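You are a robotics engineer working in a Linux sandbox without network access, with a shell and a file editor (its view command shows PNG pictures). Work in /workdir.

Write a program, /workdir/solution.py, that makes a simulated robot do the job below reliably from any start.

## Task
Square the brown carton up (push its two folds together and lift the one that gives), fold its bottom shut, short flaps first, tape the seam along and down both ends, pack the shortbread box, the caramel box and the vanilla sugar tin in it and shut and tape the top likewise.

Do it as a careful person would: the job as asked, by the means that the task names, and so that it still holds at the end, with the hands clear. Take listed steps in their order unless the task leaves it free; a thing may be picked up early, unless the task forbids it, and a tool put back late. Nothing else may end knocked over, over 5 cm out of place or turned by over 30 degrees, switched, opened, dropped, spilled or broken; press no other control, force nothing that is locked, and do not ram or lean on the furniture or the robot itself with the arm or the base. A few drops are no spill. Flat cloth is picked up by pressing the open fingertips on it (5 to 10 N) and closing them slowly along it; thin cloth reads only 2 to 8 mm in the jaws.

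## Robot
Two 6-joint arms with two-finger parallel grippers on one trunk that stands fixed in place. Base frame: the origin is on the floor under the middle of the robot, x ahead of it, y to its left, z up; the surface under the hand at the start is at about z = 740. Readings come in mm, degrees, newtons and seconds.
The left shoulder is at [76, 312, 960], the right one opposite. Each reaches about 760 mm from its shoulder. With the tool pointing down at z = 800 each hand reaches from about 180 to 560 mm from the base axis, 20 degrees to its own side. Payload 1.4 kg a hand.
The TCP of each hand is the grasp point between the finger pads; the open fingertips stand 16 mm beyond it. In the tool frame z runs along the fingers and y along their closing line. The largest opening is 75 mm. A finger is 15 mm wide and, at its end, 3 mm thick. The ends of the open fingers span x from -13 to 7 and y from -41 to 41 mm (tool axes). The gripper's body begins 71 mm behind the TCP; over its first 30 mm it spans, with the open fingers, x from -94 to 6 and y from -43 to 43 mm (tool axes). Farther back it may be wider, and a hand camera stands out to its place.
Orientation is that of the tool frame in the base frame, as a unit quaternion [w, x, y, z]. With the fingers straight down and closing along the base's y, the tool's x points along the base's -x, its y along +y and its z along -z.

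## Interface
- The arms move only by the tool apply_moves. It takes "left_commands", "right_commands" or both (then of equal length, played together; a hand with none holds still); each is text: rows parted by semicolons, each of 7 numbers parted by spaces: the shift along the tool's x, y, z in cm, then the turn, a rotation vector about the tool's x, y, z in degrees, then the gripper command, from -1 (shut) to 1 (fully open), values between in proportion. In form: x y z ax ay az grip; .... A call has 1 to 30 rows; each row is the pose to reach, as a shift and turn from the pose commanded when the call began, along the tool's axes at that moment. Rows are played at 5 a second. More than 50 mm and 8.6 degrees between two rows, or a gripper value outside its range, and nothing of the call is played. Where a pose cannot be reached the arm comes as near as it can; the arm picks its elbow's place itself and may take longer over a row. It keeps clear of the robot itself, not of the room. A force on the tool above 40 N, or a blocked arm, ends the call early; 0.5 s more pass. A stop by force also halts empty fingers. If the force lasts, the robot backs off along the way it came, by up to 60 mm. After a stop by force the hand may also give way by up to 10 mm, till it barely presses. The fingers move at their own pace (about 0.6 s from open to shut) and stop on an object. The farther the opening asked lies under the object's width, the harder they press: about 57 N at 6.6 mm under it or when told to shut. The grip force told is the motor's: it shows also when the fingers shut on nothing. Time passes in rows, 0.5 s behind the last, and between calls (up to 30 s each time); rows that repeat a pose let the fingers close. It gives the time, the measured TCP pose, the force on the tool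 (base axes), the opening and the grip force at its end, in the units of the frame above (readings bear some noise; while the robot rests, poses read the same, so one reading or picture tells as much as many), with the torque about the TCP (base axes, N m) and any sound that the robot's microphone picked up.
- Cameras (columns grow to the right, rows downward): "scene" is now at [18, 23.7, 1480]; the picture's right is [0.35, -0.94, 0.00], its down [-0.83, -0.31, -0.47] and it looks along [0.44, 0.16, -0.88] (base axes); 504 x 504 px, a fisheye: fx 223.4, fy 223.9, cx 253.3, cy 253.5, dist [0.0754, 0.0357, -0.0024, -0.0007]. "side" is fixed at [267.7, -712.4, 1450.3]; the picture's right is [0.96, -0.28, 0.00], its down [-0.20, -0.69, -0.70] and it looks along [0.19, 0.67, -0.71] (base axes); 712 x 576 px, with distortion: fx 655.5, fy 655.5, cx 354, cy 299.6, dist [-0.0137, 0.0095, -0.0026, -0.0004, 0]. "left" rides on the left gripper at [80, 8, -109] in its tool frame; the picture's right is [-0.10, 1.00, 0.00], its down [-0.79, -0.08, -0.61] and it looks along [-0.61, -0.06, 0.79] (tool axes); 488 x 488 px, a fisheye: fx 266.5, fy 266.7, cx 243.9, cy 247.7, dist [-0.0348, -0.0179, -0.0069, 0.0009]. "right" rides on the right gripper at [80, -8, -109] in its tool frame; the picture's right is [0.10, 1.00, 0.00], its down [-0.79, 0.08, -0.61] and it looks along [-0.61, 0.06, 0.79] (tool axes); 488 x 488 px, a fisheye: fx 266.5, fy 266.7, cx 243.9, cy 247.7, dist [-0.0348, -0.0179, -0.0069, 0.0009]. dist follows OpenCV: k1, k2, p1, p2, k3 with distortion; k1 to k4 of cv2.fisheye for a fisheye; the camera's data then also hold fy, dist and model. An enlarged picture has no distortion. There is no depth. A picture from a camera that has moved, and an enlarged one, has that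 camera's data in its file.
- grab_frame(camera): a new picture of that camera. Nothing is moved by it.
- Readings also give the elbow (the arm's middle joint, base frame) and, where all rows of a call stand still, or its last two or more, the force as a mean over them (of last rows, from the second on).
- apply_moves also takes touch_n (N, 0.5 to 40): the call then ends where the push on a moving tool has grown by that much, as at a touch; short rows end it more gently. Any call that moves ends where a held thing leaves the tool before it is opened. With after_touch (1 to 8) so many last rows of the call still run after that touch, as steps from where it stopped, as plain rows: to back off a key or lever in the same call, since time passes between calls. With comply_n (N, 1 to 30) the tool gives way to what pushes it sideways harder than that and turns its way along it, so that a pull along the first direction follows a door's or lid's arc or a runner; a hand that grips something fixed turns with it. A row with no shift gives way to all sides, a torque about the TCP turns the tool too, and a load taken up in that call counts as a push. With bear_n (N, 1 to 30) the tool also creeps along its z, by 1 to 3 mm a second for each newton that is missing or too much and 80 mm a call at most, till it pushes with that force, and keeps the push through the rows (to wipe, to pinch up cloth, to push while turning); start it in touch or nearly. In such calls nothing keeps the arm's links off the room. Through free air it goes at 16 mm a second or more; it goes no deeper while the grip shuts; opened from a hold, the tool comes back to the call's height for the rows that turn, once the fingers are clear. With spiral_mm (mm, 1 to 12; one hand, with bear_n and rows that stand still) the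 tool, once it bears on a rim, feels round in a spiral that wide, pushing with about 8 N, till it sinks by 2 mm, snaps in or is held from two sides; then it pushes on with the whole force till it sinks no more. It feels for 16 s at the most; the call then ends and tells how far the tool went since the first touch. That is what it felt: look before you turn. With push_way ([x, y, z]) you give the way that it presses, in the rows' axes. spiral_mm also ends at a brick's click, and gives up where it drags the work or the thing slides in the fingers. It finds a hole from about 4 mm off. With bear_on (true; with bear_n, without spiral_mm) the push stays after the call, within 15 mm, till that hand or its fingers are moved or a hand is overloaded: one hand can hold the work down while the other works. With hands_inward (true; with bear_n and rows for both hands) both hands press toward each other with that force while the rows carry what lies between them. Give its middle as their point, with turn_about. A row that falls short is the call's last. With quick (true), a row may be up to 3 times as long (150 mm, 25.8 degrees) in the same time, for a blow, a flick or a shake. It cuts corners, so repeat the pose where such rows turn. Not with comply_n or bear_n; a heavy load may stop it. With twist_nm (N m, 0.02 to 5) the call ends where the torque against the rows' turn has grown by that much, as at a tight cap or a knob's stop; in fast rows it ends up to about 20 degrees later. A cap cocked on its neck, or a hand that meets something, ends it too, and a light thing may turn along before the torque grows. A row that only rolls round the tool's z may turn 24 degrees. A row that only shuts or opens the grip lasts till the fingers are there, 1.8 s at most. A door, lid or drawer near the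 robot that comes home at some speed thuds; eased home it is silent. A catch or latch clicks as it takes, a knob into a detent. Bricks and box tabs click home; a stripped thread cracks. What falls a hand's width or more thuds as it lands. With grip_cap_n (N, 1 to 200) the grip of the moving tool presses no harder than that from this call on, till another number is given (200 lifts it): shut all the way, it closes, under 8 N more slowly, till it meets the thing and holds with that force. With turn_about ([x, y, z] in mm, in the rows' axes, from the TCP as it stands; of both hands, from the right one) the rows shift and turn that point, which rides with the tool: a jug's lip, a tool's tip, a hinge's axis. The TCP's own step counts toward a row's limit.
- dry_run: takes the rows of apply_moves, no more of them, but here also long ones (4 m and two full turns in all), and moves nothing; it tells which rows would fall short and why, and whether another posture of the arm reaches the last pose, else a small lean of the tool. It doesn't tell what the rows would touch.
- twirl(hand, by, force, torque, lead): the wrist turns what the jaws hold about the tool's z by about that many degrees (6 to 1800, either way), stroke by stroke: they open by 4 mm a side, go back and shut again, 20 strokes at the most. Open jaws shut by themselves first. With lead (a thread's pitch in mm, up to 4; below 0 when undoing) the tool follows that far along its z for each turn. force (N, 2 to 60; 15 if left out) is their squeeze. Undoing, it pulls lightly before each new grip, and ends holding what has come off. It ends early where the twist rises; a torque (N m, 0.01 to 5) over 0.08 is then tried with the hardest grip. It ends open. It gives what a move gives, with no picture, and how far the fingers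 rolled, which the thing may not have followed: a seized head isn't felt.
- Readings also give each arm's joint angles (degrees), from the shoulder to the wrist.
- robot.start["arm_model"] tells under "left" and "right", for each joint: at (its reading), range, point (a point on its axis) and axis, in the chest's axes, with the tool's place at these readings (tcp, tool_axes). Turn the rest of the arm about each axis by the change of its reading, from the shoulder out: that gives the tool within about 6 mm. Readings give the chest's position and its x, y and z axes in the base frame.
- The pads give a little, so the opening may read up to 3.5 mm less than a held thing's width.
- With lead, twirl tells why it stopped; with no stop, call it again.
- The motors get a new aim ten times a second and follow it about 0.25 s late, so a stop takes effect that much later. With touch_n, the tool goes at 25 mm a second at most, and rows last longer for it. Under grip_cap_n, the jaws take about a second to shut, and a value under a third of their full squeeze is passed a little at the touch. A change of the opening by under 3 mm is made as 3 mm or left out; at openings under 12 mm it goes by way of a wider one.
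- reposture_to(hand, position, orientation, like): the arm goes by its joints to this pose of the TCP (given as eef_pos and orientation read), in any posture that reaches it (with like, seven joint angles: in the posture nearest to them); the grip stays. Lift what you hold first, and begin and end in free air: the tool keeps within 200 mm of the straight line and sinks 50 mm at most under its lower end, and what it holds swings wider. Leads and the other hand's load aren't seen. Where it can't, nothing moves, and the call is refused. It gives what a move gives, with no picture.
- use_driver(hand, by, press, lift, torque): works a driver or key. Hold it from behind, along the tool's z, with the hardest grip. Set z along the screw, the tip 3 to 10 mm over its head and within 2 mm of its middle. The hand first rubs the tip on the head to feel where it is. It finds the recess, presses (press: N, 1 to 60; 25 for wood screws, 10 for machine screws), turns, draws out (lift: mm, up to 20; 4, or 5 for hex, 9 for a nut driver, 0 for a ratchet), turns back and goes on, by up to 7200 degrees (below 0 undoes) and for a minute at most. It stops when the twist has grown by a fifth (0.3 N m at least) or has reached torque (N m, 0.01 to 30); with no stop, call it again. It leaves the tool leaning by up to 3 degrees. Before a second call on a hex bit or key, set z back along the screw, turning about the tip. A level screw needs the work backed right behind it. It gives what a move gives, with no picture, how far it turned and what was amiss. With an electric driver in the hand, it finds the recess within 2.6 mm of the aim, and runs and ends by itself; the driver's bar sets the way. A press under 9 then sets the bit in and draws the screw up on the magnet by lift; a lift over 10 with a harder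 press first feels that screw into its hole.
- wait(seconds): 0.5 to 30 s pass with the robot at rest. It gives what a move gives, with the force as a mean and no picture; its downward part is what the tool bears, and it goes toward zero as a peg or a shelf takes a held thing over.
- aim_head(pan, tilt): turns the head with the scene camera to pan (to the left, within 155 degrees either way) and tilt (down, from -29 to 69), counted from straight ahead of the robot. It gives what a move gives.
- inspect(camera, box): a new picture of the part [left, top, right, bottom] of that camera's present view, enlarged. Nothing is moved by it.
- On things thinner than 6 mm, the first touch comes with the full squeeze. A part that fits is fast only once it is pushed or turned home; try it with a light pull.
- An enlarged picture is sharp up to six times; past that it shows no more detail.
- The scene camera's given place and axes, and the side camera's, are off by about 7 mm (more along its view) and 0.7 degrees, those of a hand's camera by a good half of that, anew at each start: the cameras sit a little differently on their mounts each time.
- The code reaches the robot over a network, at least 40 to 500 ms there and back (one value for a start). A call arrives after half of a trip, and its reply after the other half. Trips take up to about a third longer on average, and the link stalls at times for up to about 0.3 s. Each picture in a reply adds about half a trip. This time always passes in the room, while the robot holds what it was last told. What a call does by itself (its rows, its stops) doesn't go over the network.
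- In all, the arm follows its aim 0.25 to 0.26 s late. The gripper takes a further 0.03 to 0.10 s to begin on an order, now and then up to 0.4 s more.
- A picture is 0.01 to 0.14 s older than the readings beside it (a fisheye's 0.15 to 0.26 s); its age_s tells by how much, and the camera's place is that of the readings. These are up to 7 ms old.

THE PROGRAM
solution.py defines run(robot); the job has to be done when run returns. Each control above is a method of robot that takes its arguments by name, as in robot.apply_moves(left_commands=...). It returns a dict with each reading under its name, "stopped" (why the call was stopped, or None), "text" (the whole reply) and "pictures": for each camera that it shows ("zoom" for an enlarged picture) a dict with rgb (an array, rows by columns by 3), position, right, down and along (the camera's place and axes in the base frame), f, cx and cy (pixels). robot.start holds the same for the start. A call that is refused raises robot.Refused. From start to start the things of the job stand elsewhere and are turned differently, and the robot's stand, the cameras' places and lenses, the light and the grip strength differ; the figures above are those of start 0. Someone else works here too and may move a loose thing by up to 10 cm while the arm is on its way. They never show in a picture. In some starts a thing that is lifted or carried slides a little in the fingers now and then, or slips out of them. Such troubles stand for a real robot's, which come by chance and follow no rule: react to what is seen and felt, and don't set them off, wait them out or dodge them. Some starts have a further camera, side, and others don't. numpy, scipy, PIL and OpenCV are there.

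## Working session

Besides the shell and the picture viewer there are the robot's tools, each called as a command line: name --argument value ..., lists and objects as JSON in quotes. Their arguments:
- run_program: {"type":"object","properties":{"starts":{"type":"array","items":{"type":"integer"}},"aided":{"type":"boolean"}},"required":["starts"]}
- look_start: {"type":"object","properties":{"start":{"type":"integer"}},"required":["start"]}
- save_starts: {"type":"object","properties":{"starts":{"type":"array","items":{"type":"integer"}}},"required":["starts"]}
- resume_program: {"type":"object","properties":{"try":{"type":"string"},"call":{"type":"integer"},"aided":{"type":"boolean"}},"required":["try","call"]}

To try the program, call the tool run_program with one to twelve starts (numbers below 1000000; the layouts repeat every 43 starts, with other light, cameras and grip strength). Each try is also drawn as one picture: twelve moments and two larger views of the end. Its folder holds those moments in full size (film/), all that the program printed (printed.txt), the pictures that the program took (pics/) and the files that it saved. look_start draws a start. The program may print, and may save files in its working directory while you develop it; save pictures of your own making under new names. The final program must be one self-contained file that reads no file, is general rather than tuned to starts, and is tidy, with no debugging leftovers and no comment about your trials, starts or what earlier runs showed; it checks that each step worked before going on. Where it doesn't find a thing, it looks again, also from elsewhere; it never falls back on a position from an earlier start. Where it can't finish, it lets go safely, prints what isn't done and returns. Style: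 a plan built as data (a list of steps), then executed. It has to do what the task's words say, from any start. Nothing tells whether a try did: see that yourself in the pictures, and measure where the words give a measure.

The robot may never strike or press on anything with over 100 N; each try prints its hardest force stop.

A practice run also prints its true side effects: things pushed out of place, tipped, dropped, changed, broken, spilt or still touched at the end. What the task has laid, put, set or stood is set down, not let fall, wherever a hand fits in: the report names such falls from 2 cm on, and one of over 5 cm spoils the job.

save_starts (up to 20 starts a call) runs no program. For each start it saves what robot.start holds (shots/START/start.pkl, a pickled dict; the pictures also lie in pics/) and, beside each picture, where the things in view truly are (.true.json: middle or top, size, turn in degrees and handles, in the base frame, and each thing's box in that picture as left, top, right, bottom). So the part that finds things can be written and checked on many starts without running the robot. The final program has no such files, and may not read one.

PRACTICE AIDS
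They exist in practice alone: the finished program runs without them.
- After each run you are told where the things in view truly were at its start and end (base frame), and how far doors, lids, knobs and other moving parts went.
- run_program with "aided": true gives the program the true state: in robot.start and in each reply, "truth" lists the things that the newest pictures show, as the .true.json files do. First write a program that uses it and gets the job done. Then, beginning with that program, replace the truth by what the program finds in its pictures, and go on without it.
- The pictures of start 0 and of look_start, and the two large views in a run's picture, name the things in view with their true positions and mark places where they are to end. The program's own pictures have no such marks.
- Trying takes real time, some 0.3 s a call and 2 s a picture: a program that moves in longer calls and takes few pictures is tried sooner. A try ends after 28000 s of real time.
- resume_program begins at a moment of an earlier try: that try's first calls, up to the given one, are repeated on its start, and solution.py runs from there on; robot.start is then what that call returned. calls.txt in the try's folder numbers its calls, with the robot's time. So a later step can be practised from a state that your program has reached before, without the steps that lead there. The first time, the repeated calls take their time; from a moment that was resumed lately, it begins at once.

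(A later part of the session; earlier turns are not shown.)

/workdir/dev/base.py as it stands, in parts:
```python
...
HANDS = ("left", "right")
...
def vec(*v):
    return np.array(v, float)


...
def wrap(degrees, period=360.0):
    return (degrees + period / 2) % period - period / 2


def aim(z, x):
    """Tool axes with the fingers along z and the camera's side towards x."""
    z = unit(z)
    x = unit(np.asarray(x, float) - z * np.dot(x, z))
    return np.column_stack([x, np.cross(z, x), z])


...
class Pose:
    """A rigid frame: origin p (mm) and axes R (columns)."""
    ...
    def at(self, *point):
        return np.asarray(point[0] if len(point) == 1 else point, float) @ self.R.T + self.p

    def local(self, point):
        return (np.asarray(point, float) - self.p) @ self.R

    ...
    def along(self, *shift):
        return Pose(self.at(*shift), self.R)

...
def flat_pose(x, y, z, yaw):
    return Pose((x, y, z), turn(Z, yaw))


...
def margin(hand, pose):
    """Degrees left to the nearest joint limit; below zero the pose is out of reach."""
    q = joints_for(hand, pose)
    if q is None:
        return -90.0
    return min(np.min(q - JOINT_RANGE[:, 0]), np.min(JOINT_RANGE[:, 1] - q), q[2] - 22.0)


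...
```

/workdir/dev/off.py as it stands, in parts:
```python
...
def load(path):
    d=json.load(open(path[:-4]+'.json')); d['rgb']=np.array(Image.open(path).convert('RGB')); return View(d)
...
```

```bash
cd /workdir/dev; ./sheet.py last : 3 600; python3 - <<'E'
import json,glob
for f in glob.glob('/workdir/shots/*/pics/*.true.json'):
    d=json.load(open(f))
    for t in (d if isinstance(d,list) else d.get('things',d)):
        if 'carton' not in t['name'] and 'box' not in t['name'] and 'tin' not in t['name']: print(f[15:],t)
E
```

```text
/workdir/runs/016_start0 4 (1800, 1200)
3/pics/000_side.true.json {'name': 'sweets board', 'centre': [496.0, 185.0, 744.0], 'size': [165.0, 300.0, 9.0], 'yaw': -108.0, 'tilt': 0, 'foot_top_z': [740.0, 749.0], 'box': [113, 177, 338, 274]}
3/pics/000_scene.true.json {'name': 'sweets board', 'centre': [496.0, 185.0, 744.0], 'size': [165.0, 300.0, 9.0], 'yaw': -108.0, 'tilt': 0, 'foot_top_z': [740.0, 749.0], 'box': [192, 177, 267, 241]}
3/pics/000_right.true.json {'name': 'sweets board', 'centre': [496.0, 185.0, 744.0], 'size': [165.0, 300.0, 9.0], 'yaw': -108.0, 'tilt': 0, 'foot_top_z': [740.0, 749.0], 'box': [367, 150, 493, 309]}
3/pics/000_left.true.json {'name': 'sweets board', 'centre': [496.0, 185.0, 744.0], 'size': [165.0, 300.0, 9.0], 'yaw': -108.0, 'tilt': 0, 'foot_top_z': [740.0, 749.0], 'box': [214, 150, 343, 300]}
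5/pics/000_side.true.json {'name': 'sweets board', 'centre': [474.0, 309.0, 744.0], 'size': [165.0, 300.0, 9.0], 'yaw': -170.0, 'tilt': 0, 'foot_top_z': [740.0, 749.0], 'box': [285, 131, 408, 255]}
5/pics/000_scene.true.json {'name': 'sweets board', 'centre': [474.0, 309.0, 744.0], 'size': [165.0, 300.0, 9.0], 'yaw': -170.0, 'tilt': 0, 'foot_top_z': [740.0, 749.0], 'box': [153, 288, 234, 328]}
5/pics/000_right.true.json {'name': 'sweets board', 'centre': [474.0, 309.0, 744.0], 'size': [165.0, 300.0, 9.0], 'yaw': -170.0, 'tilt': 0, 'foot_top_z': [740.0, 749.0], 'box': [345, 219, 473, 303]}
5/pics/000_left.true.json {'name': 'sweets board', 'centre': [474.0, 309.0, 744.0], 'size': [165.0, 300.0, 9.0], 'yaw': -170.0, 'tilt': 0, 'foot_top_z': [740.0, 749.0], 'box': [211, 130, 405, 264]}
17/pics/000_side.true.json {'name': 'sweets board', 'centre': [578.0, 148.0, 744.0], 'size': [165.0, 300.0, 9.0], 'yaw': 80.0, 'tilt': 0, 'foot_top_z': [740.0, 749.0], 'box': [76, 377, 285, 500]}
17/pics/000_scene.true.json {'name': 'sweets board', 'centre': [578.0, 148.0, 744.0], 'size': [165.0, 300.0, 9.0], 'yaw': 80.0, 'tilt': 0, 'foot_top_z': [740.0, 749.0], 'box': [130, 314, 191, 391]}
17/pics/000_right.true.json {'name': 'sweets board', 'centre': [578.0, 148.0, 744.0], 'size': [165.0, 300.0, 9.0], 'yaw': 80.0, 'tilt': 0, 'foot_top_z': [740.0, 749.0], 'box': [356, 200, 454, 316]}
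17/pics/000_left.true.json {'name': 'sweets board', 'centre': [578.0, 148.0, 744.0], 'size': [165.0, 300.0, 9.0], 'yaw': 80.0, 'tilt': 0, 'foot_top_z': [740.0, 749.0], 'box': [36, 238, 116, 326]}
9/pics/000_side.true.json {'name': 'sweets board', 'centre': [429.0, 205.0, 744.0], 'size': [165.0, 300.0, 9.0], 'yaw': 128.0, 'tilt': 0, 'foot_top_z': [740.0, 749.0], 'box': [257, 172, 367, 272]}
9/pics/000_scene.true.json {'name': 'sweets board', 'centre': [429.0, 205.0, 744.0], 'size': [165.0, 300.0, 9.0], 'yaw': 128.0, 'tilt': 0, 'foot_top_z': [740.0, 749.0], 'box': [131, 211, 206, 282]}
9/pics/000_right.true.json {'name': 'sweets board', 'centre': [429.0, 205.0, 744.0], 'size': [165.0, 300.0, 9.0], 'yaw': 128.0, 'tilt': 0, 'foot_top_z': [740.0, 749.0], 'box': [346, 126, 453, 313]}
9/pics/000_left.true.json {'name': 'sweets board', 'centre': [429.0, 205.0, 744.0], 'size': [165.0, 300.0, 9.0], 'yaw': 128.0, 'tilt': 0, 'foot_top_z': [740.0, 749.0], 'box': [141, 79, 362, 270]}
2/pics/000_side.true.json {'name': 'sweets board', 'centre': [430.0, 73.0, 744.0], 'size': [165.0, 300.0, 9.0], 'yaw': 90.0, 'tilt': 0, 'foot_top_z': [740.0, 749.0], 'box': [177, 281, 345, 339]}
2/pics/000_side.true.json {'name': 'red tape gun', 'centre': [343.0, -512.0, 778.0], 'size': [307.0, 125.0, 58.0], 'yaw': 4.0, 'tilt': 0, 'foot_top_z': [749.0, 807.0], 'handles': [[251.0, -536.0, 778.0]], 'box': [346, 103, 459, 144]}
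2/pics/000_scene.true.json {'name': 'sweets board', 'centre': [430.0, 73.0, 744.0], 'size': [165.0, 300.0, 9.0], 'yaw': 90.0, 'tilt': 0, 'foot_top_z': [740.0, 749.0], 'box': [245, 185, 311, 264]}
2/pics/000_scene.true.json {'name': 'red tape gun', 'centre': [343.0, -512.0, 778.0], 'size': [307.0, 125.0, 58.0], 'yaw': 4.0, 'tilt': 0, 'foot_top_z': [749.0, 807.0], 'handles': [[251.0, -536.0, 778.0]], 'box': [401, 251, 438, 326]}
2/pics/000_right.true.json {'name': 'sweets board', 'centre': [430.0, 73.0, 744.0], 'size': [165.0, 300.0, 9.0], 'yaw': 90.0, 'tilt': 0, 'foot_top_z': [740.0, 749.0], 'box': [308, 127, 431, 264]}
2/pics/000_right.true.json {'name': 'red tape gun', 'centre': [343.0, -512.0, 778.0], 'size': [307.0, 125.0, 58.0], 'yaw': 4.0, 'tilt': 0, 'foot_top_z': [749.0, 807.0], 'handles': [[251.0, -536.0, 778.0]], 'box': [-15, 50, 110, 243]}
2/pics/000_left.true.json {'name': 'sweets board', 'centre': [430.0, 73.0, 744.0], 'size': [165.0, 300.0, 9.0], 'yaw': 90.0, 'tilt': 0, 'foot_top_z': [740.0, 749.0], 'box': [9, 149, 129, 288]}
2/pics/000_left.true.json {'name': 'red tape gun', 'centre': [343.0, -512.0, 778.0], 'size': [307.0, 125.0, 58.0], 'yaw': 4.0, 'tilt': 0, 'foot_top_z': [749.0, 807.0], 'handles': [[251.0, -536.0, 778.0]], 'box': [-32, 252, -21, 296]}
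6/pics/000_side.true.json {'name': 'sweets board', 'centre': [398.0, 199.0, 744.0], 'size': [165.0, 300.0, 9.0], 'yaw': 1.0, 'tilt': 0, 'foot_top_z': [740.0, 749.0], 'box': [99, 156, 302, 325]}
6/pics/000_scene.true.json {'name': 'sweets board', 'centre': [398.0, 199.0, 744.0], 'size': [165.0, 300.0, 9.0], 'yaw': 1.0, 'tilt': 0, 'foot_top_z': [740.0, 749.0], 'box': [218, 256, 310, 323]}
6/pics/000_right.true.json {'name': 'sweets board', 'centre': [398.0, 199.0, 744.0], 'size': [165.0, 300.0, 9.0], 'yaw': 1.0, 'tilt': 0, 'foot_top_z': [740.0, 749.0], 'box': [332, 154, 490, 274]}
6/pics/000_left.true.json {'name': 'sweets board', 'centre': [398.0, 199.0, 744.0], 'size': [165.0, 300.0, 9.0], 'yaw': 1.0, 'tilt': 0, 'foot_top_z': [740.0, 749.0], 'box': [182, 111, 421, 258]}
14/pics/000_side.true.json {'name': 'sweets board', 'centre': [483.0, 309.0, 744.0], 'size': [165.0, 300.0, 9.0], 'yaw': 123.0, 'tilt': 0, 'foot_top_z': [740.0, 749.0], 'box': [377, 178, 566, 323]}
14/pics/000_side.true.json {'name': 'red tape gun', 'centre': [395.0, -393.0, 778.0], 'size': [307.0, 125.0, 58.0], 'yaw': 1.0, 'tilt': 0, 'foot_top_z': [749.0, 807.0], 'handles': [[302.0, -412.0, 778.0]], 'box': [38, 362, 155, 533]}
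14/pics/000_side.true.json {'name': 'tape board', 'centre': [407.0, -396.0, 744.0], 'size': [190.0, 350.0, 9.0], 'yaw': -94.0, 'tilt': 0, 'foot_top_z': [740.0, 749.0], 'box': [14, 325, 208, 562]}
14/pics/000_scene.true.json {'name': 'sweets board', 'centre': [483.0, 309.0, 744.0], 'size': [165.0, 300.0, 9.0], 'yaw': 123.0, 'tilt': 0, 'foot_top_z': [740.0, 749.0], 'box': [254, 167, 302, 229]}
14/pics/000_scene.true.json {'name': 'red tape gun', 'centre': [395.0, -393.0, 778.0], 'size': [307.0, 125.0, 58.0], 'yaw': 1.0, 'tilt': 0, 'foot_top_z': [749.0, 807.0], 'handles': [[302.0, -412.0, 778.0]], 'box': [399, 291, 444, 362]}
14/pics/000_scene.true.json {'name': 'tape board', 'centre': [407.0, -396.0, 744.0], 'size': [190.0, 350.0, 9.0], 'yaw': -94.0, 'tilt': 0, 'foot_top_z': [740.0, 749.0], 'box': [368, 267, 448, 373]}
14/pics/000_right.true.json {'name': 'sweets board', 'centre': [483.0, 309.0, 744.0], 'size': [165.0, 300.0, 9.0], 'yaw': 123.0, 'tilt': 0, 'foot_top_z': [740.0, 749.0], 'box': [370, 209, 450, 322]}
14/pics/000_right.true.json {'name': 'red tape gun', 'centre': [395.0, -393.0, 778.0], 'size': [307.0, 125.0, 58.0], 'yaw': 1.0, 'tilt': 0, 'foot_top_z': [749.0, 807.0], 'handles': [[302.0, -412.0, 778.0]], 'box': [18, 93, 115, 271]}
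14/pics/000_right.true.json {'name': 'tape board', 'centre': [407.0, -396.0, 744.0], 'size': [190.0, 350.0, 9.0], 'yaw': -94.0, 'tilt': 0, 'foot_top_z': [740.0, 749.0], 'box': [12, 73, 138, 275]}
14/pics/000_left.true.json {'name': 'sweets board', 'centre': [483.0, 309.0, 744.0], 'size': [165.0, 300.0, 9.0], 'yaw': 123.0, 'tilt': 0, 'foot_top_z': [740.0, 749.0], 'box': [188, 151, 316, 297]}
14/pics/000_left.true.json {'name': 'red tape gun', 'centre': [395.0, -393.0, 778.0], 'size': [307.0, 125.0, 58.0], 'yaw': 1.0, 'tilt': 0, 'foot_top_z': [749.0, 807.0], 'handles': [[302.0, -412.0, 778.0]], 'box': [-32, 147, 27, 277]}
14/pics/000_left.true.json {'name': 'tape board', 'centre': [407.0, -396.0, 744.0], 'size': [190.0, 350.0, 9.0], 'yaw': -94.0, 'tilt': 0, 'foot_top_z': [740.0, 749.0], 'box': [-32, 126, 55, 275]}
19/pics/000_side.true.json {'name': 'sweets board', 'centre': [557.0, 257.0, 744.0], 'size': [165.0, 300.0, 9.0], 'yaw': -132.0, 'tilt': 0, 'foot_top_z': [740.0, 749.0], 'box': [168, 131, 336, 224]}
19/pics/000_scene.true.json {'name': 'sweets board', 'centre': [557.0, 257.0, 744.0], 'size': [165.0, 300.0, 9.0], 'yaw': -132.0, 'tilt': 0, 'foot_top_z': [740.0, 749.0], 'box': [263, 248, 341, 289]}
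19/pics/000_right.true.json {'name': 'sweets board', 'centre': [557.0, 257.0, 744.0], 'size': [165.0, 300.0, 9.0], 'yaw': -132.0, 'tilt': 0, 'foot_top_z': [740.0, 749.0], 'box': [287, 235, 425, 325]}
19/pics/000_left.true.json {'name': 'sweets board', 'centre': [557.0, 257.0, 744.0], 'size': [165.0, 300.0, 9.0], 'yaw': -132.0, 'tilt': 0, 'foot_top_z': [740.0, 749.0], 'box': [183, 149, 375, 323]}
10/pics/000_side.true.json {'name': 'sweets board', 'centre': [470.0, 244.0, 744.0], 'size': [165.0, 300.0, 9.0], 'yaw': -12.0, 'tilt': 0, 'foot_top_z': [740.0, 749.0], 'box': [326, 94, 490, 245]}
10/pics/000_scene.true.json {'name': 'sweets board', 'centre': [470.0, 244.0, 744.0], 'size': [165.0, 300.0, 9.0], 'yaw': -12.0, 'tilt': 0, 'foot_top_z': [740.0, 749.0], 'box': [114, 338, 204, 388]}
10/pics/000_right.true.json {'name': 'sweets board', 'centre': [470.0, 244.0, 744.0], 'size': [165.0, 300.0, 9.0], 'yaw': -12.0, 'tilt': 0, 'foot_top_z': [740.0, 749.0], 'box': [339, 201, 465, 315]}
10/pics/000_left.true.json {'name': 'sweets board', 'centre': [470.0, 244.0, 744.0], 'size': [165.0, 300.0, 9.0], 'yaw': -12.0, 'tilt': 0, 'foot_top_z': [740.0, 749.0], 'box': [178, 165, 389, 274]}
12/pics/000_side.true.json {'name': 'sweets board', 'centre': [369.0, 144.0, 744.0], 'size': [165.0, 300.0, 9.0], 'yaw': 152.0, 'tilt': 0, 'foot_top_z': [740.0, 749.0], 'box': [211, 105, 366, 254]}
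12/pics/000_scene.true.json {'name': 'sweets board', 'centre': [369.0, 144.0, 744.0], 'size': [165.0, 300.0, 9.0], 'yaw': 152.0, 'tilt': 0, 'foot_top_z': [740.0, 749.0], 'box': [132, 229, 222, 285]}
12/pics/000_right.true.json {'name': 'sweets board', 'centre': [369.0, 144.0, 744.0], 'size': [165.0, 300.0, 9.0], 'yaw': 152.0, 'tilt': 0, 'foot_top_z': [740.0, 749.0], 'box': [329, 106, 467, 267]}
12/pics/000_left.true.json {'name': 'sweets board', 'centre': [369.0, 144.0, 744.0], 'size': [165.0, 300.0, 9.0], 'yaw': 152.0, 'tilt': 0, 'foot_top_z': [740.0, 749.0], 'box': [139, 86, 378, 244]}
1/pics/000_side.true.json {'name': 'sweets board', 'centre': [457.0, 287.0, 744.0], 'size': [165.0, 300.0, 9.0], 'yaw': 95.0, 'tilt': 0, 'foot_top_z': [740.0, 749.0], 'box': [164, 305, 347, 389]}
1/pics/000_side.true.json {'name': 'red tape gun', 'centre': [448.0, -440.0, 778.0], 'size': [307.0, 125.0, 58.0], 'yaw': 8.0, 'tilt': 0, 'foot_top_z': [749.0, 807.0], 'handles': [[358.0, -470.0, 778.0]], 'box': [451, 109, 548, 165]}
1/pics/000_side.true.json {'name': 'tape board', 'centre': [459.0, -441.0, 744.0], 'size': [190.0, 350.0, 9.0], 'yaw': -87.0, 'tilt': 0, 'foot_top_z': [740.0, 749.0], 'box': [390, 105, 558, 205]}
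1/pics/000_scene.true.json {'name': 'sweets board', 'centre': [457.0, 287.0, 744.0], 'size': [165.0, 300.0, 9.0], 'yaw': 95.0, 'tilt': 0, 'foot_top_z': [740.0, 749.0], 'box': [225, 263, 295, 335]}
1/pics/000_scene.true.json {'name': 'red tape gun', 'centre': [448.0, -440.0, 778.0], 'size': [307.0, 125.0, 58.0], 'yaw': 8.0, 'tilt': 0, 'foot_top_z': [749.0, 807.0], 'handles': [[358.0, -470.0, 778.0]], 'box': [412, 346, 461, 419]}
1/pics/000_scene.true.json {'name': 'tape board', 'centre': [459.0, -441.0, 744.0], 'size': [190.0, 350.0, 9.0], 'yaw': -87.0, 'tilt': 0, 'foot_top_z': [740.0, 749.0], 'box': [397, 322, 470, 441]}
1/pics/000_right.true.json {'name': 'sweets board', 'centre': [457.0, 287.0, 744.0], 'size': [165.0, 300.0, 9.0], 'yaw': 95.0, 'tilt': 0, 'foot_top_z': [740.0, 749.0], 'box': [383, 157, 487, 305]}
1/pics/000_right.true.json {'name': 'red tape gun', 'centre': [448.0, -440.0, 778.0], 'size': [307.0, 125.0, 58.0], 'yaw': 8.0, 'tilt': 0, 'foot_top_z': [749.0, 807.0], 'handles': [[358.0, -470.0, 778.0]], 'box': [-11, 127, 84, 316]}
1/pics/000_right.true.json {'name': 'tape board', 'centre': [459.0, -441.0, 744.0], 'size': [190.0, 350.0, 9.0], 'yaw': -87.0, 'tilt': 0, 'foot_top_z': [740.0, 749.0], 'box': [-14, 111, 112, 306]}
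1/pics/000_left.true.json {'name': 'sweets board', 'centre': [457.0, 287.0, 744.0], 'size': [165.0, 300.0, 9.0], 'yaw': 95.0, 'tilt': 0, 'foot_top_z': [740.0, 749.0], 'box': [102, 186, 228, 308]}
1/pics/000_left.true.json {'name': 'red tape gun', 'centre': [448.0, -440.0, 778.0], 'size': [307.0, 125.0, 58.0], 'yaw': 8.0, 'tilt': 0, 'foot_top_z': [749.0, 807.0], 'handles': [[358.0, -470.0, 778.0]], 'box': [-25, 247, 22, 319]}
1/pics/000_left.true.json {'name': 'tape board', 'centre': [459.0, -441.0, 744.0], 'size': [190.0, 350.0, 9.0], 'yaw': -87.0, 'tilt': 0, 'foot_top_z': [740.0, 749.0], 'box': [-24, 230, 40, 316]}
```

View /tmp/a.png

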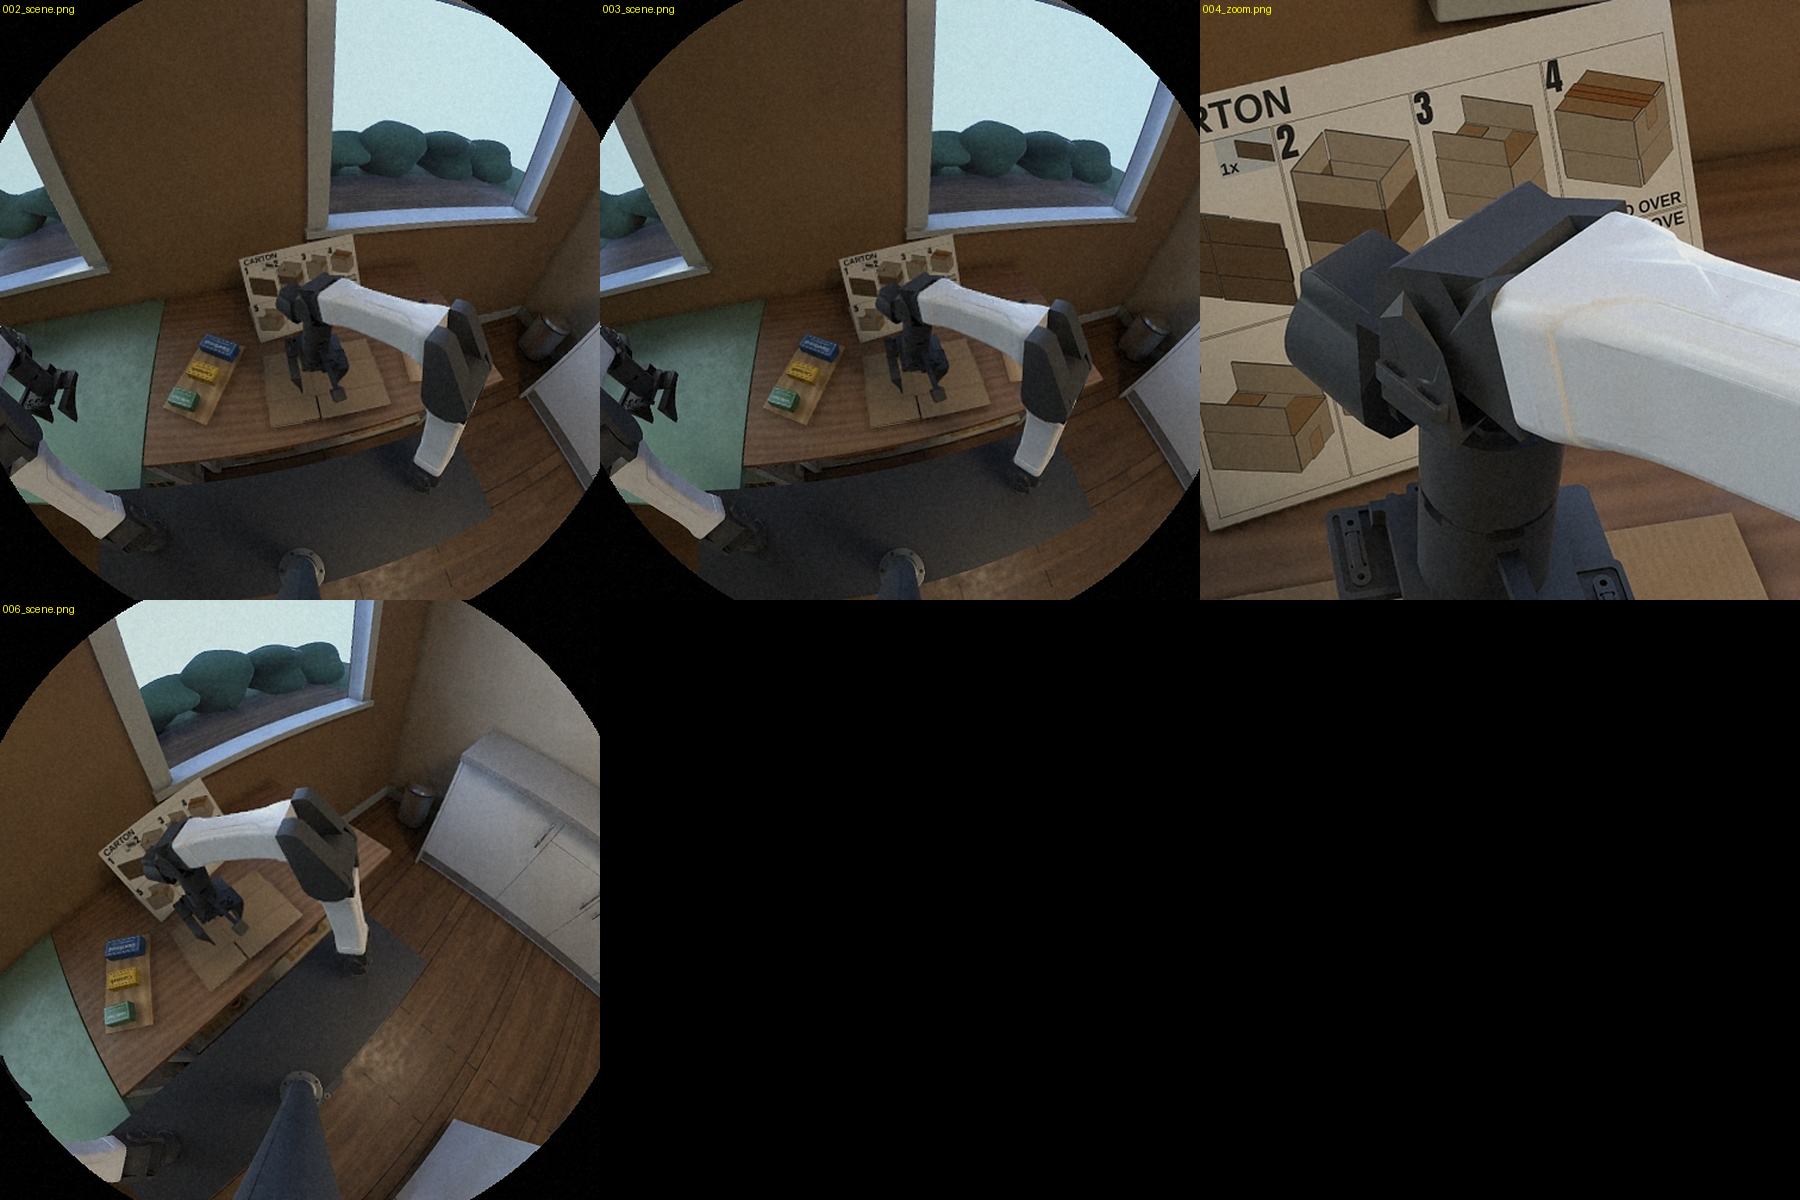

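```bash
cd /workdir; for r in 003 004 005 006; do echo $r $(ls runs/${r}_*/pics/*.png | xargs -n1 basename | grep -v ^000); done; cd dev; ./sheet.py 6 : 3 520
```

```text
003 001_zoom.png 002_zoom.png
004
005 002_zoom.png 003_zoom.png 006_right.png 007_right.png 008_zoom.png 011_right.png 012_zoom.png 016_right.png 017_zoom.png
006 002_zoom.png 003_zoom.png 006_zoom.png 009_zoom.png 011_zoom.png 017_zoom.png 020_zoom.png
/workdir/runs/006_start1 7 (1560, 1263)
```

View /tmp/a.png

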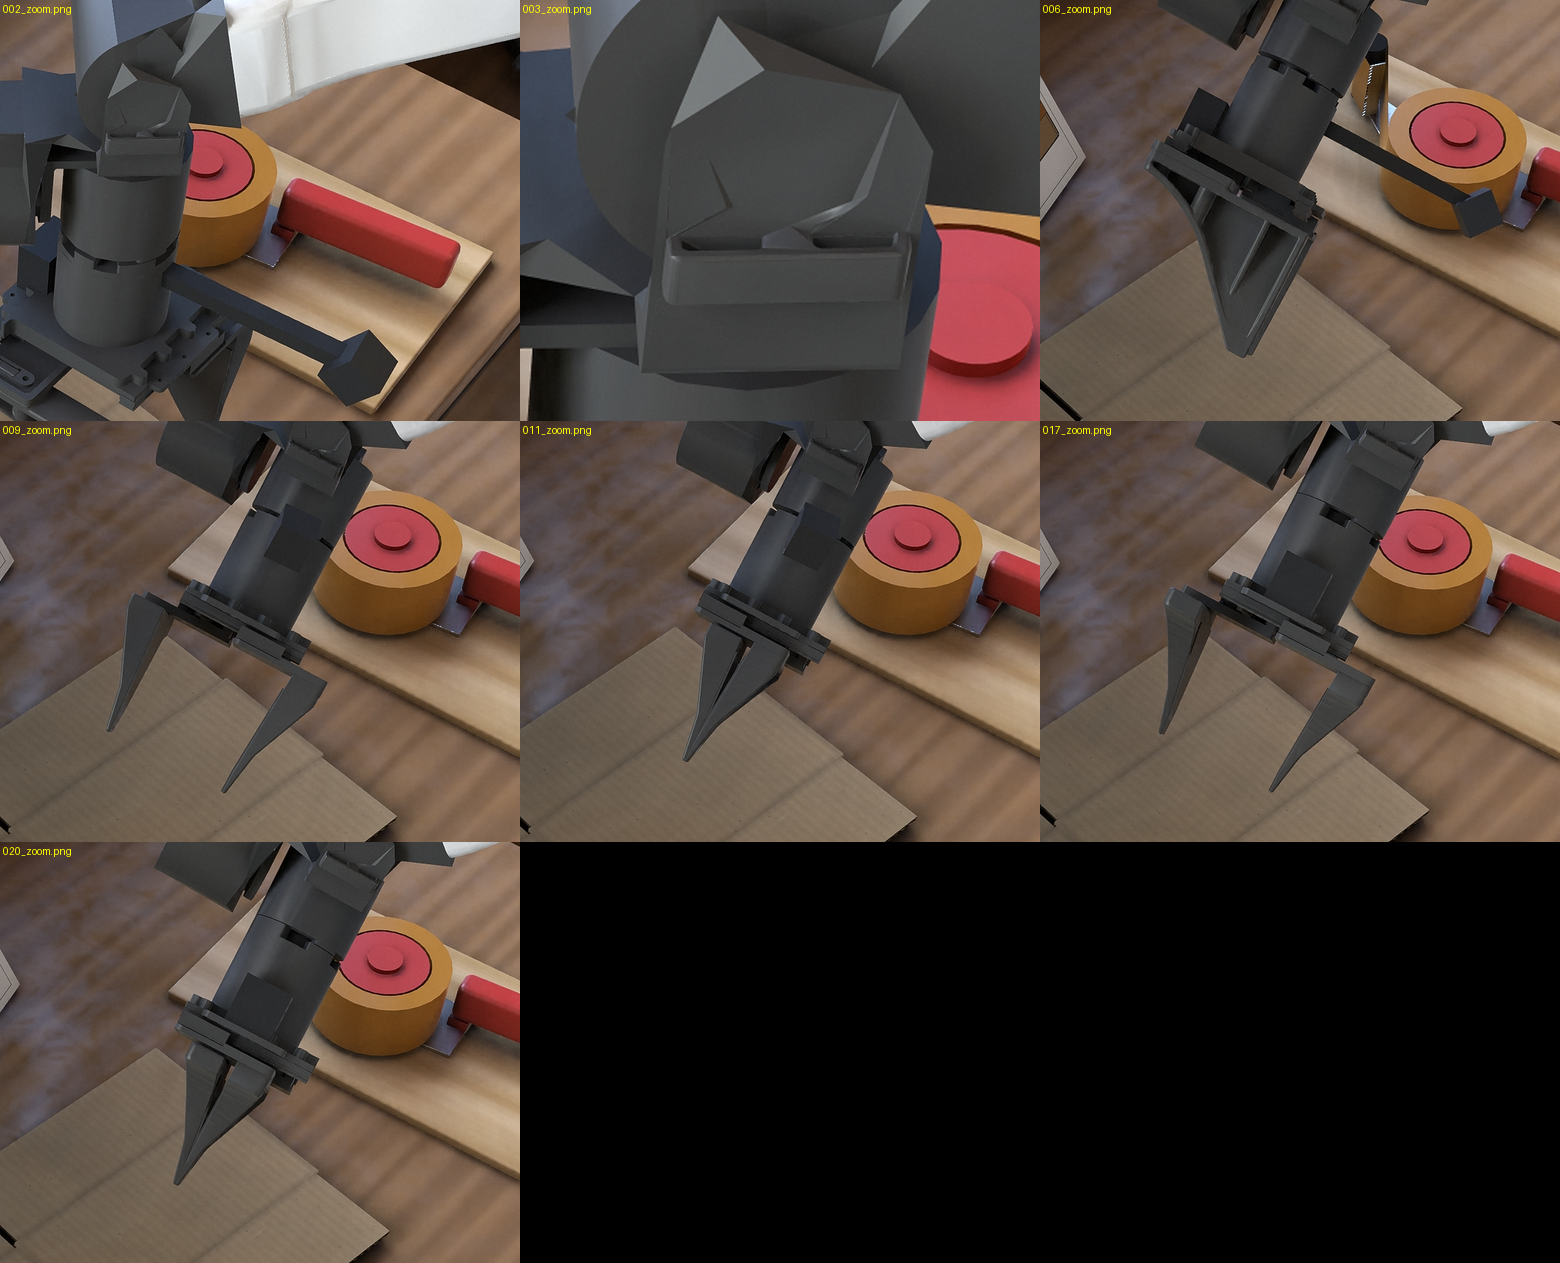

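```bash
cd /workdir/dev; ./sheet.py 5 3,8,12,17 2 600
```

```text
/workdir/runs/005_start14 4 (1200, 1200)
```

View /tmp/a.png

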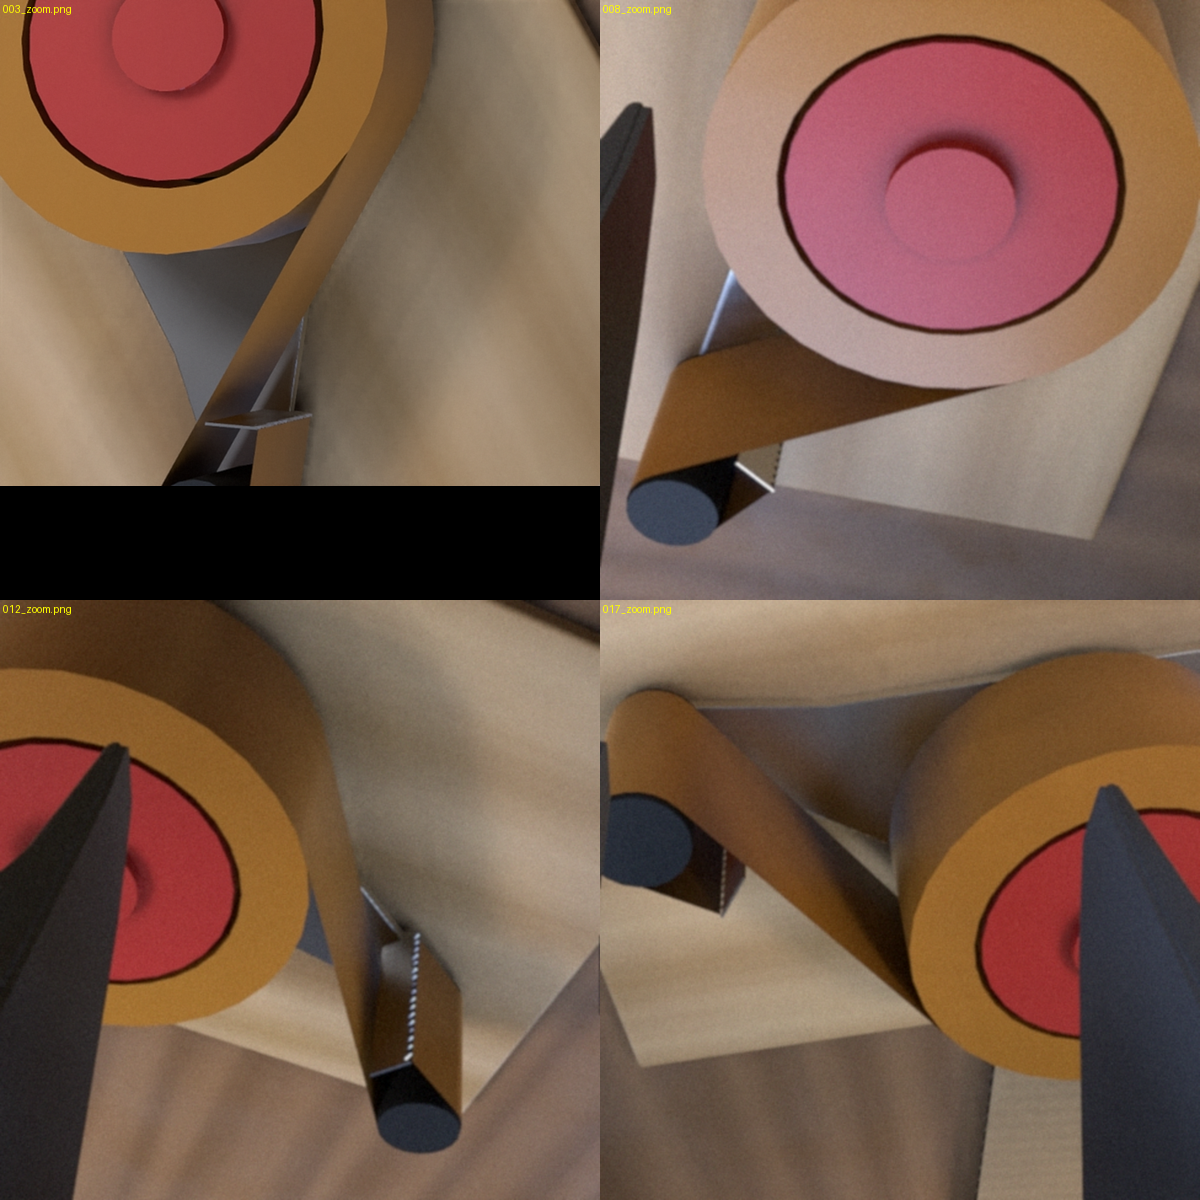

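```bash
cd /workdir; sed -n '/^def run/,$p' runs/014_start0/solution.py; python3 - <<'E'
import json,glob,sys
sys.path.insert(0,'/workdir/dev')
from base import *
for s in range(20):
    T={}
    for f in glob.glob('/workdir/shots/%d/pics/*.true.json'%s):
        d=json.load(open(f))
        for t in (d if isinstance(d,list) else d.get('things',d)): T[t['name']]=t
    c=T['brown carton']; C=flat_pose(*c['centre'][:2],740,wrap(c['yaw']+90,180))
    def corners(t):
        F=flat_pose(*t['centre'],t['yaw']); return C.local(F.at([[a*t['size'][0]/2,b*t['size'][1]/2,0] for a in(-1,1) for b in(-1,1)]))
    o='%d c%s y%.0f'%(s,c['centre'][:2],C.yaw)
    for n in('sweets board','tape board','red tape gun'):
        if n in T: k=corners(T[n]); o+=' | %s x%.0f..%.0f y%.0f..%.0f'%(n[:5],k[:,0].min(),k[:,0].max(),k[:,1].min(),k[:,1].max())
    k=[corners(T[n])[:,1].min() for n in('shortbread box','caramel box','vanilla sugar tin') if n in T]
    print(o,'goods y>%.0f'%min(k), [n for n in T if not any(w in n for w in('carton','board','gun','box','tin'))])
E
```

```text
def run(robot):
    rig,W=boot(robot)
    T = truth(rig)
    C = carton_truth(T); FRAME[0]=C
    def tip(y, z, lean, x=0):
        R = C.R @ turn(X, lean) @ DOWN
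        return Pose(C.at(x, y, z) - 16 * R[:, 2], R)
    rig.call('aim_head', pan=-10, tilt=58); rig.look('scene')
    rig.grip(0,'left','right',rows=1)
    L,Rr=-35,0
    rig.swing_to(left=tip(128,130,L), right=tip(-278,130,Rr))
    rig.move(left=tip(128,25,L), right=tip(-278,25,Rr))
    zs={}
    for h,y,l in (('left',128,L),('right',-278,Rr)):
        rig.go(h,tip(y,-15,l),step=4,touch_n=4)
        zs[h]=C.local(rig.pose(h).at(0,0,16))[2]
    zl,zr=zs['left']-1,zs['right']-1
    e=C.R[:,1]
    for f,a,l in ((0,0,0),(5,0,0),(15,4,0),(26,8,0),(20,15,0),(8,28,0),(4,45,0),(3,60,-3),(3,75,-6),(2,85,-9),(2,95,-10)):
        r=152
        y=-113-r*math.cos(math.radians(a))+3*(a==0); z=zr+(r-22*a/90)*math.sin(math.radians(a))
        rig.move(left=pressing('left',tip(107+a/15,zl,L),-f*e), right=pressing('right',tip(y,z,l),f*e),step=8,swing=2.5,hold=0)
        if a>10: show(rig,'%d/%d'%(f,a),['right'],st=True)
    rig.go('right',[tip(-170,zr+135,0),tip(-200,zr+135,0),tip(-200,zr+190,0)],step=10); state(rig,'free')
    ck(rig,'sq',dict(zl=zl,zr=zr))
    a0=truth(rig)['left wall']['now']
    def top(a,dz=0): return tip(-80-150*math.cos(math.radians(a)),zr+150*math.sin(math.radians(a))+3+dz,0)
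    rig.go('right',[top(a0,40),top(a0,0)],step=10)
    for a in (a0,80,92):
        rig.go('right',pressing('right',top(a),vec(0,0,-5)+1.5*e*(a>a0)),step=6); show(rig,'%d'%a,['right'],st=True)
    rig.go('left',[tip(135,40,L),tip(220,130,L)])
    for a in (100,110,118):
        rig.go('right',pressing('right',top(a),vec(0,0,-5)),step=6); show(rig,'%d'%a,['right'],st=True)
    rig.go('right',[pressing('right',top(a),vec(0,0,-3)) for a in (108,100,93)]+[top(93,30)],step=6); state(rig,'free')
    rig.call('wait',seconds=20); state(rig,'20s')
    zoom(rig,'scene',C.at(0,-70,50),480)
    ck(rig,'sq2',dict(zl=zl,zr=zr))
0 c[430.0, -99.0] y-2 goods y>184 []
1 c[507.0, -4.0] y-9 | sweet x-260..71 y163..396 | tape  x-170..212 y-568..-310 | red t x-155..175 y-545..-335 goods y>221 []
2 c[352.0, -149.0] y-2 | sweet x-83..223 y137..312 | red t x-156..163 y-441..-285 goods y>157 []Traceback (most recent call last):
  File "<stdin>", line 9, in <module>
KeyError: 'brown carton'
```

```bash
cd /workdir/dev; cat > lay.py <<'E'
import json,glob,sys
from base import *
def truths(s):
    T={}
    for f in glob.glob('/workdir/shots/%d/pics/*.true.json'%s):
        d=json.load(open(f))
        for t in (d if isinstance(d,list) else d.get('things',d)): T[t['name']]=t
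    return T
def cframe(T):
    if 'brown carton' in T:
        c=T['brown carton']; return flat_pose(*c['centre'][:2],740,wrap(c['yaw']+90,180))
    for n,dy in (('brown carton left wall',35),('brown carton back wall',-150),('brown carton right wall',-185)):
        if n in T:
            c=T[n]; yaw=math.degrees(math.atan2(-c['axis'][1],-c['axis'][0])); F=flat_pose(*c['centre'][:2],740,yaw); return F.along(0,-dy,0)
if __name__=='__main__':
  for s in range(20):
    T=truths(s); C=cframe(T)
    if C is None: print(s,list(T)); continue
    def corners(t):
        F=flat_pose(*t['centre'],t['yaw']); return C.local(F.at([[a*t['size'][0]/2,b*t['size'][1]/2,0] for a in(-1,1) for b in(-1,1)]))
    o='%d c(%.0f %.0f) y%.0f'%(s,*C.p[:2],C.yaw)
    for n in('sweets board','tape board','red tape gun'):
        if n in T: k=corners(T[n]); o+=' | %s x%.0f..%.0f y%.0f..%.0f'%(n[:5],k[:,0].min(),k[:,0].max(),k[:,1].min(),k[:,1].max())
    k=[corners(T[n])[:,1].min() for n in('shortbread box','caramel box','vanilla sugar tin') if n in T]
    print(o,'goods y>%.0f'%min(k))
E
python3 lay.py
```

```text
0 c(430 -99) y-2 goods y>184
1 c(507 -4) y-9 | sweet x-260..71 y163..396 | tape  x-170..212 y-568..-310 | red t x-155..175 y-545..-335 goods y>221
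2 c(352 -149) y-2 | sweet x-83..223 y137..312 | red t x-156..163 y-441..-285 goods y>157
3 c(449 -110) y-6 | sweet x-147..181 y186..410 goods y>215
4 c(493 -157) y11 goods y>137
5 c(456 -8) y5 | sweet x-50..141 y158..471 goods y>175
6 c(470 -106) y8 | sweet x-129..71 y153..471 goods y>169
7 c(426 -4) y-6 goods y>188
8 c(486 -108) y8 goods y>146
9 c(302 -102) y13 | sweet x22..364 y132..409 goods y>189
10 c(485 -54) y-3 | sweet x-135..75 y136..458 goods y>152
11 c(506 -106) y-9 goods y>167
12 c(398 -155) y0 | sweet x-172..114 y128..470 goods y>171
13 c(491 -152) y6 goods y>224
14 c(395 -8) y-12 | sweet x-144..185 y164..493 | tape  x-94..279 y-495..-259 | red t x-84..244 y-472..-281 goods y>216
15 c(353 -156) y-2 goods y>203
16 c(498 -105) y0 goods y>189
17 c(450 -98) y-15 | sweet x-97..217 y175..366 goods y>210
18 c(425 -105) y-9 goods y>179
19 c(483 -49) y-26 | sweet x-232..102 y186..429 goods y>217
```

```bash
cd /workdir/dev; cat > t3.py <<'E'
from base import *
def grip(beta,ag):
    c,s=math.cos(math.radians(beta)),math.sin(math.radians(beta))
    return Pose((ag,-18,0),aim((s,0,-c),(-c,0,-s)))
def gun(S,s,z,g):
    c,n=math.cos(math.radians(g)),math.sin(math.radians(g))
    a=-vec(c,0,n); b=vec(-n,0,c); R=np.column_stack([a,b,np.cross(a,b)])
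    return S*Pose(vec(s,0,z)-R@vec(143,-52,0),R)
path=[(-121,-55,82),(-121,11,82),(-60,11,70),(30,11,45),(121,11,30),(121,-60,30),(125,-65,60)]
for top in (916,844):
  for beta in (20,35,50):
    print('top',top,'beta',beta,' cols: heading 140..260')
    for x,y in ((330,-100),(400,-100),(470,-100),(330,-200),(400,-200),(470,-200),(400,0)):
        print((x,y),' '.join('%4.0f'%min(margin('right',gun(flat_pose(x,y,top,h),*p)*grip(beta,-45)) for p in path) for h in range(140,261,15)))
E
python3 t3.py
```

```text
top 916 beta 20  cols: heading 140..260
(330, -100)  -49  -39  -26  -48  -90  -90  -90  -90  -90
(400, -100)  -40  -31  -16   -7  -90  -90  -90  -90  -90
(470, -100)  -34  -26  -11  -90  -90  -90  -90  -90  -90
(330, -200)  -47  -60  -39  -33  -90  -90  -90  -90  -90
(400, -200)  -34  -18   -7  -90  -90  -90  -90  -90  -90
(470, -200)  -28  -14  -90  -90  -90  -90  -90  -90  -90
(400, 0)  -42  -35  -26  -11  -90  -90  -90  -90  -90
top 916 beta 35  cols: heading 140..260
(330, -100)  -57  -58  -50  -17  -90  -90  -90  -90  -90
(400, -100)  -51  -36  -16  -90  -90  -90  -90  -90  -90
(470, -100)  -41  -27  -90  -90  -90  -90  -90  -90  -90
(330, -200)  -56  -50  -35  -36  -90  -90  -90  -90  -90
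(400, -200)  -42  -31  -53  -90  -90  -90  -90  -90  -90
(470, -200)  -32  -12  -90  -90  -90  -90  -90  -90  -90
(400, 0)  -55  -41  -27  -90  -90  -90  -90  -90  -90
top 916 beta 50  cols: heading 140..260
(330, -100)  -55  -57  -45  -21  -90  -90  -90  -90  -90
(400, -100)  -60  -60  -39  -90  -90  -90  -90  -90  -90
(470, -100)  -51  -32  -90  -90  -90  -90  -90  -90  -90
(330, -200)  -61  -54  -31  -37  -90  -90  -90  -90  -90
(400, -200)  -55  -45  -90  -90  -90  -90  -90  -90  -90
(470, -200)  -44  -90  -90  -90  -90  -90  -90  -90  -90
(400, 0)  -55  -53  -33  -90  -90  -90  -90  -90  -90
top 844 beta 20  cols: heading 140..260
(330, -100)  -49  -39 -143  -94   -7  -90  -90  -90  -90
(400, -100)  -40  -31 -147  -90  -90  -90  -90  -90  -90
(470, -100)  -34  -26  -52  -90  -90  -90  -90  -90  -90
(330, -200)  -47  -60   -5   -8  -35  -90  -90  -90  -90
(400, -200)  -34 -118   -8  -90  -90  -90  -90  -90  -90
(470, -200)  -28  -92  -27  -90  -90  -90  -90  -90  -90
(400, 0)  -42  -35  -26  -54  -90  -90  -90  -90  -90
top 844 beta 35  cols: heading 140..260
(330, -100)  -57  -58  -50  -13  -11  -90  -90  -90  -90
(400, -100)  -51  -36  -90  -65  -90  -90  -90  -90  -90
(470, -100)  -41  -27  -25  -90  -90  -90  -90  -90  -90
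(330, -200)  -56  -50  -29  -11  -18  -90  -90  -90  -90
(400, -200)  -42  -31  -25  -17  -90  -90  -90  -90  -90
(470, -200)  -32  -62  -90  -90  -90  -90  -90  -90  -90
(400, 0)  -55  -41  -27  -26  -90  -90  -90  -90  -90
top 844 beta 50  cols: heading 140..260
(330, -100)  -55  -57  -45   -5  -20  -90  -90  -90  -90
(400, -100)  -60  -60  -39  -45  -90  -90  -90  -90  -90
(470, -100)  -51  -32  -90  -90  -90  -90  -90  -90  -90
(330, -200)  -61  -54  -10  -15  -13  -30  -90  -90  -90
(400, -200)  -55  -45  -11  -15  -90  -90  -90  -90  -90
(470, -200)  -44  -23  -90  -90  -90  -90  -90  -90  -90
(400, 0)  -55  -53  -33  -90  -90  -90  -90  -90  -90
```

```bash
cd /workdir/dev; cat > t3.py <<'E'
from base import *
import itertools
np.set_printoptions(precision=0,suppress=True,linewidth=200)
def grip(beta,ag,flip=False):
    c,s=math.cos(math.radians(beta)),math.sin(math.radians(beta))
    return Pose((ag,-18,0),aim((s,0,-c),(c,0,s) if flip else (-c,0,-s)))
def gun(S,s,z,g):
    c,n=math.cos(math.radians(g)),math.sin(math.radians(g))
    a=-vec(c,0,n); b=vec(-n,0,c); R=np.column_stack([a,b,np.cross(a,b)])
    return S*Pose(vec(s,0,z)-R@vec(143,-52,0),R)
pts=[(-121,-55,(78,100,120)),(-121,11,(78,100,120)),(-60,11,(20,45,70,90)),(30,11,(20,45,70,90)),(121,11,(0,20,35)),(121,-60,(0,20,35)),(125,-65,(58,))]
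def score(hand,S,G):
    return min(max(margin(hand,gun(S,s,z,g)*G) for g in gs) for s,z,gs in pts)
if __name__=='__main__':
  for hand in HANDS:
   for flip in (False,True):
    res=[]
    for beta,x,y,h in itertools.product((-30,0,25,50,70),(270,330,400),(-250,-170,-90,0),range(0,360,20)):
        res.append((min(score(hand,flat_pose(x,y,top,h),grip(beta,-45,flip)) for top in (916,844)),beta,x,y,h))
    res.sort(reverse=True); print(hand,flip,[('%.0f'%r[0],)+r[1:] for r in res[:10]])
E
time python3 t3.py
```

```text
left False [('-2', 25, 270, 0, 100), ('-4', 50, 270, 0, 100), ('-5', 50, 330, 0, 100), ('-18', 25, 400, 0, 100), ('-19', 25, 330, -90, 80), ('-23', 25, 400, -90, 80), ('-25', -30, 400, -90, 40), ('-25', 25, 270, -170, 60), ('-26', -30, 270, -170, 20), ('-26', 25, 270, -90, 80)]
left True [('42', 25, 400, -90, 60), ('40', 25, 270, -170, 40), ('38', 25, 330, -90, 60), ('37', 25, 330, -170, 40), ('37', 0, 270, -250, 20), ('36', 0, 400, -250, 40), ('31', 25, 400, 0, 60), ('30', 25, 270, -90, 40), ('30', 0, 400, -170, 40), ('29', 25, 330, 0, 60)]
right False [('3', 25, 400, -250, 160), ('-3', 50, 400, -250, 160), ('-4', 50, 400, -90, 180), ('-5', 25, 400, -170, 180), ('-7', 25, 270, -250, 120), ('-11', 25, 270, -250, 100), ('-12', 25, 330, -90, 200), ('-12', 50, 330, -90, 200), ('-13', 50, 270, -90, 200), ('-13', 25, 330, -170, 180)]
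right True [('30', 25, 330, 0, 160), ('30', 25, 400, 0, 160), ('29', 25, 400, 0, 140), ('29', 25, 400, -90, 140), ('23', 25, 270, 0, 160), ('22', 50, 330, 0, 160), ('22', 0, 400, 0, 120), ('22', 25, 400, -250, 120), ('21', 50, 400, -170, 140), ('21', 25, 330, 0, 140)]
real	0m13.579s
user	0m13.720s
sys	0m0.052s
```

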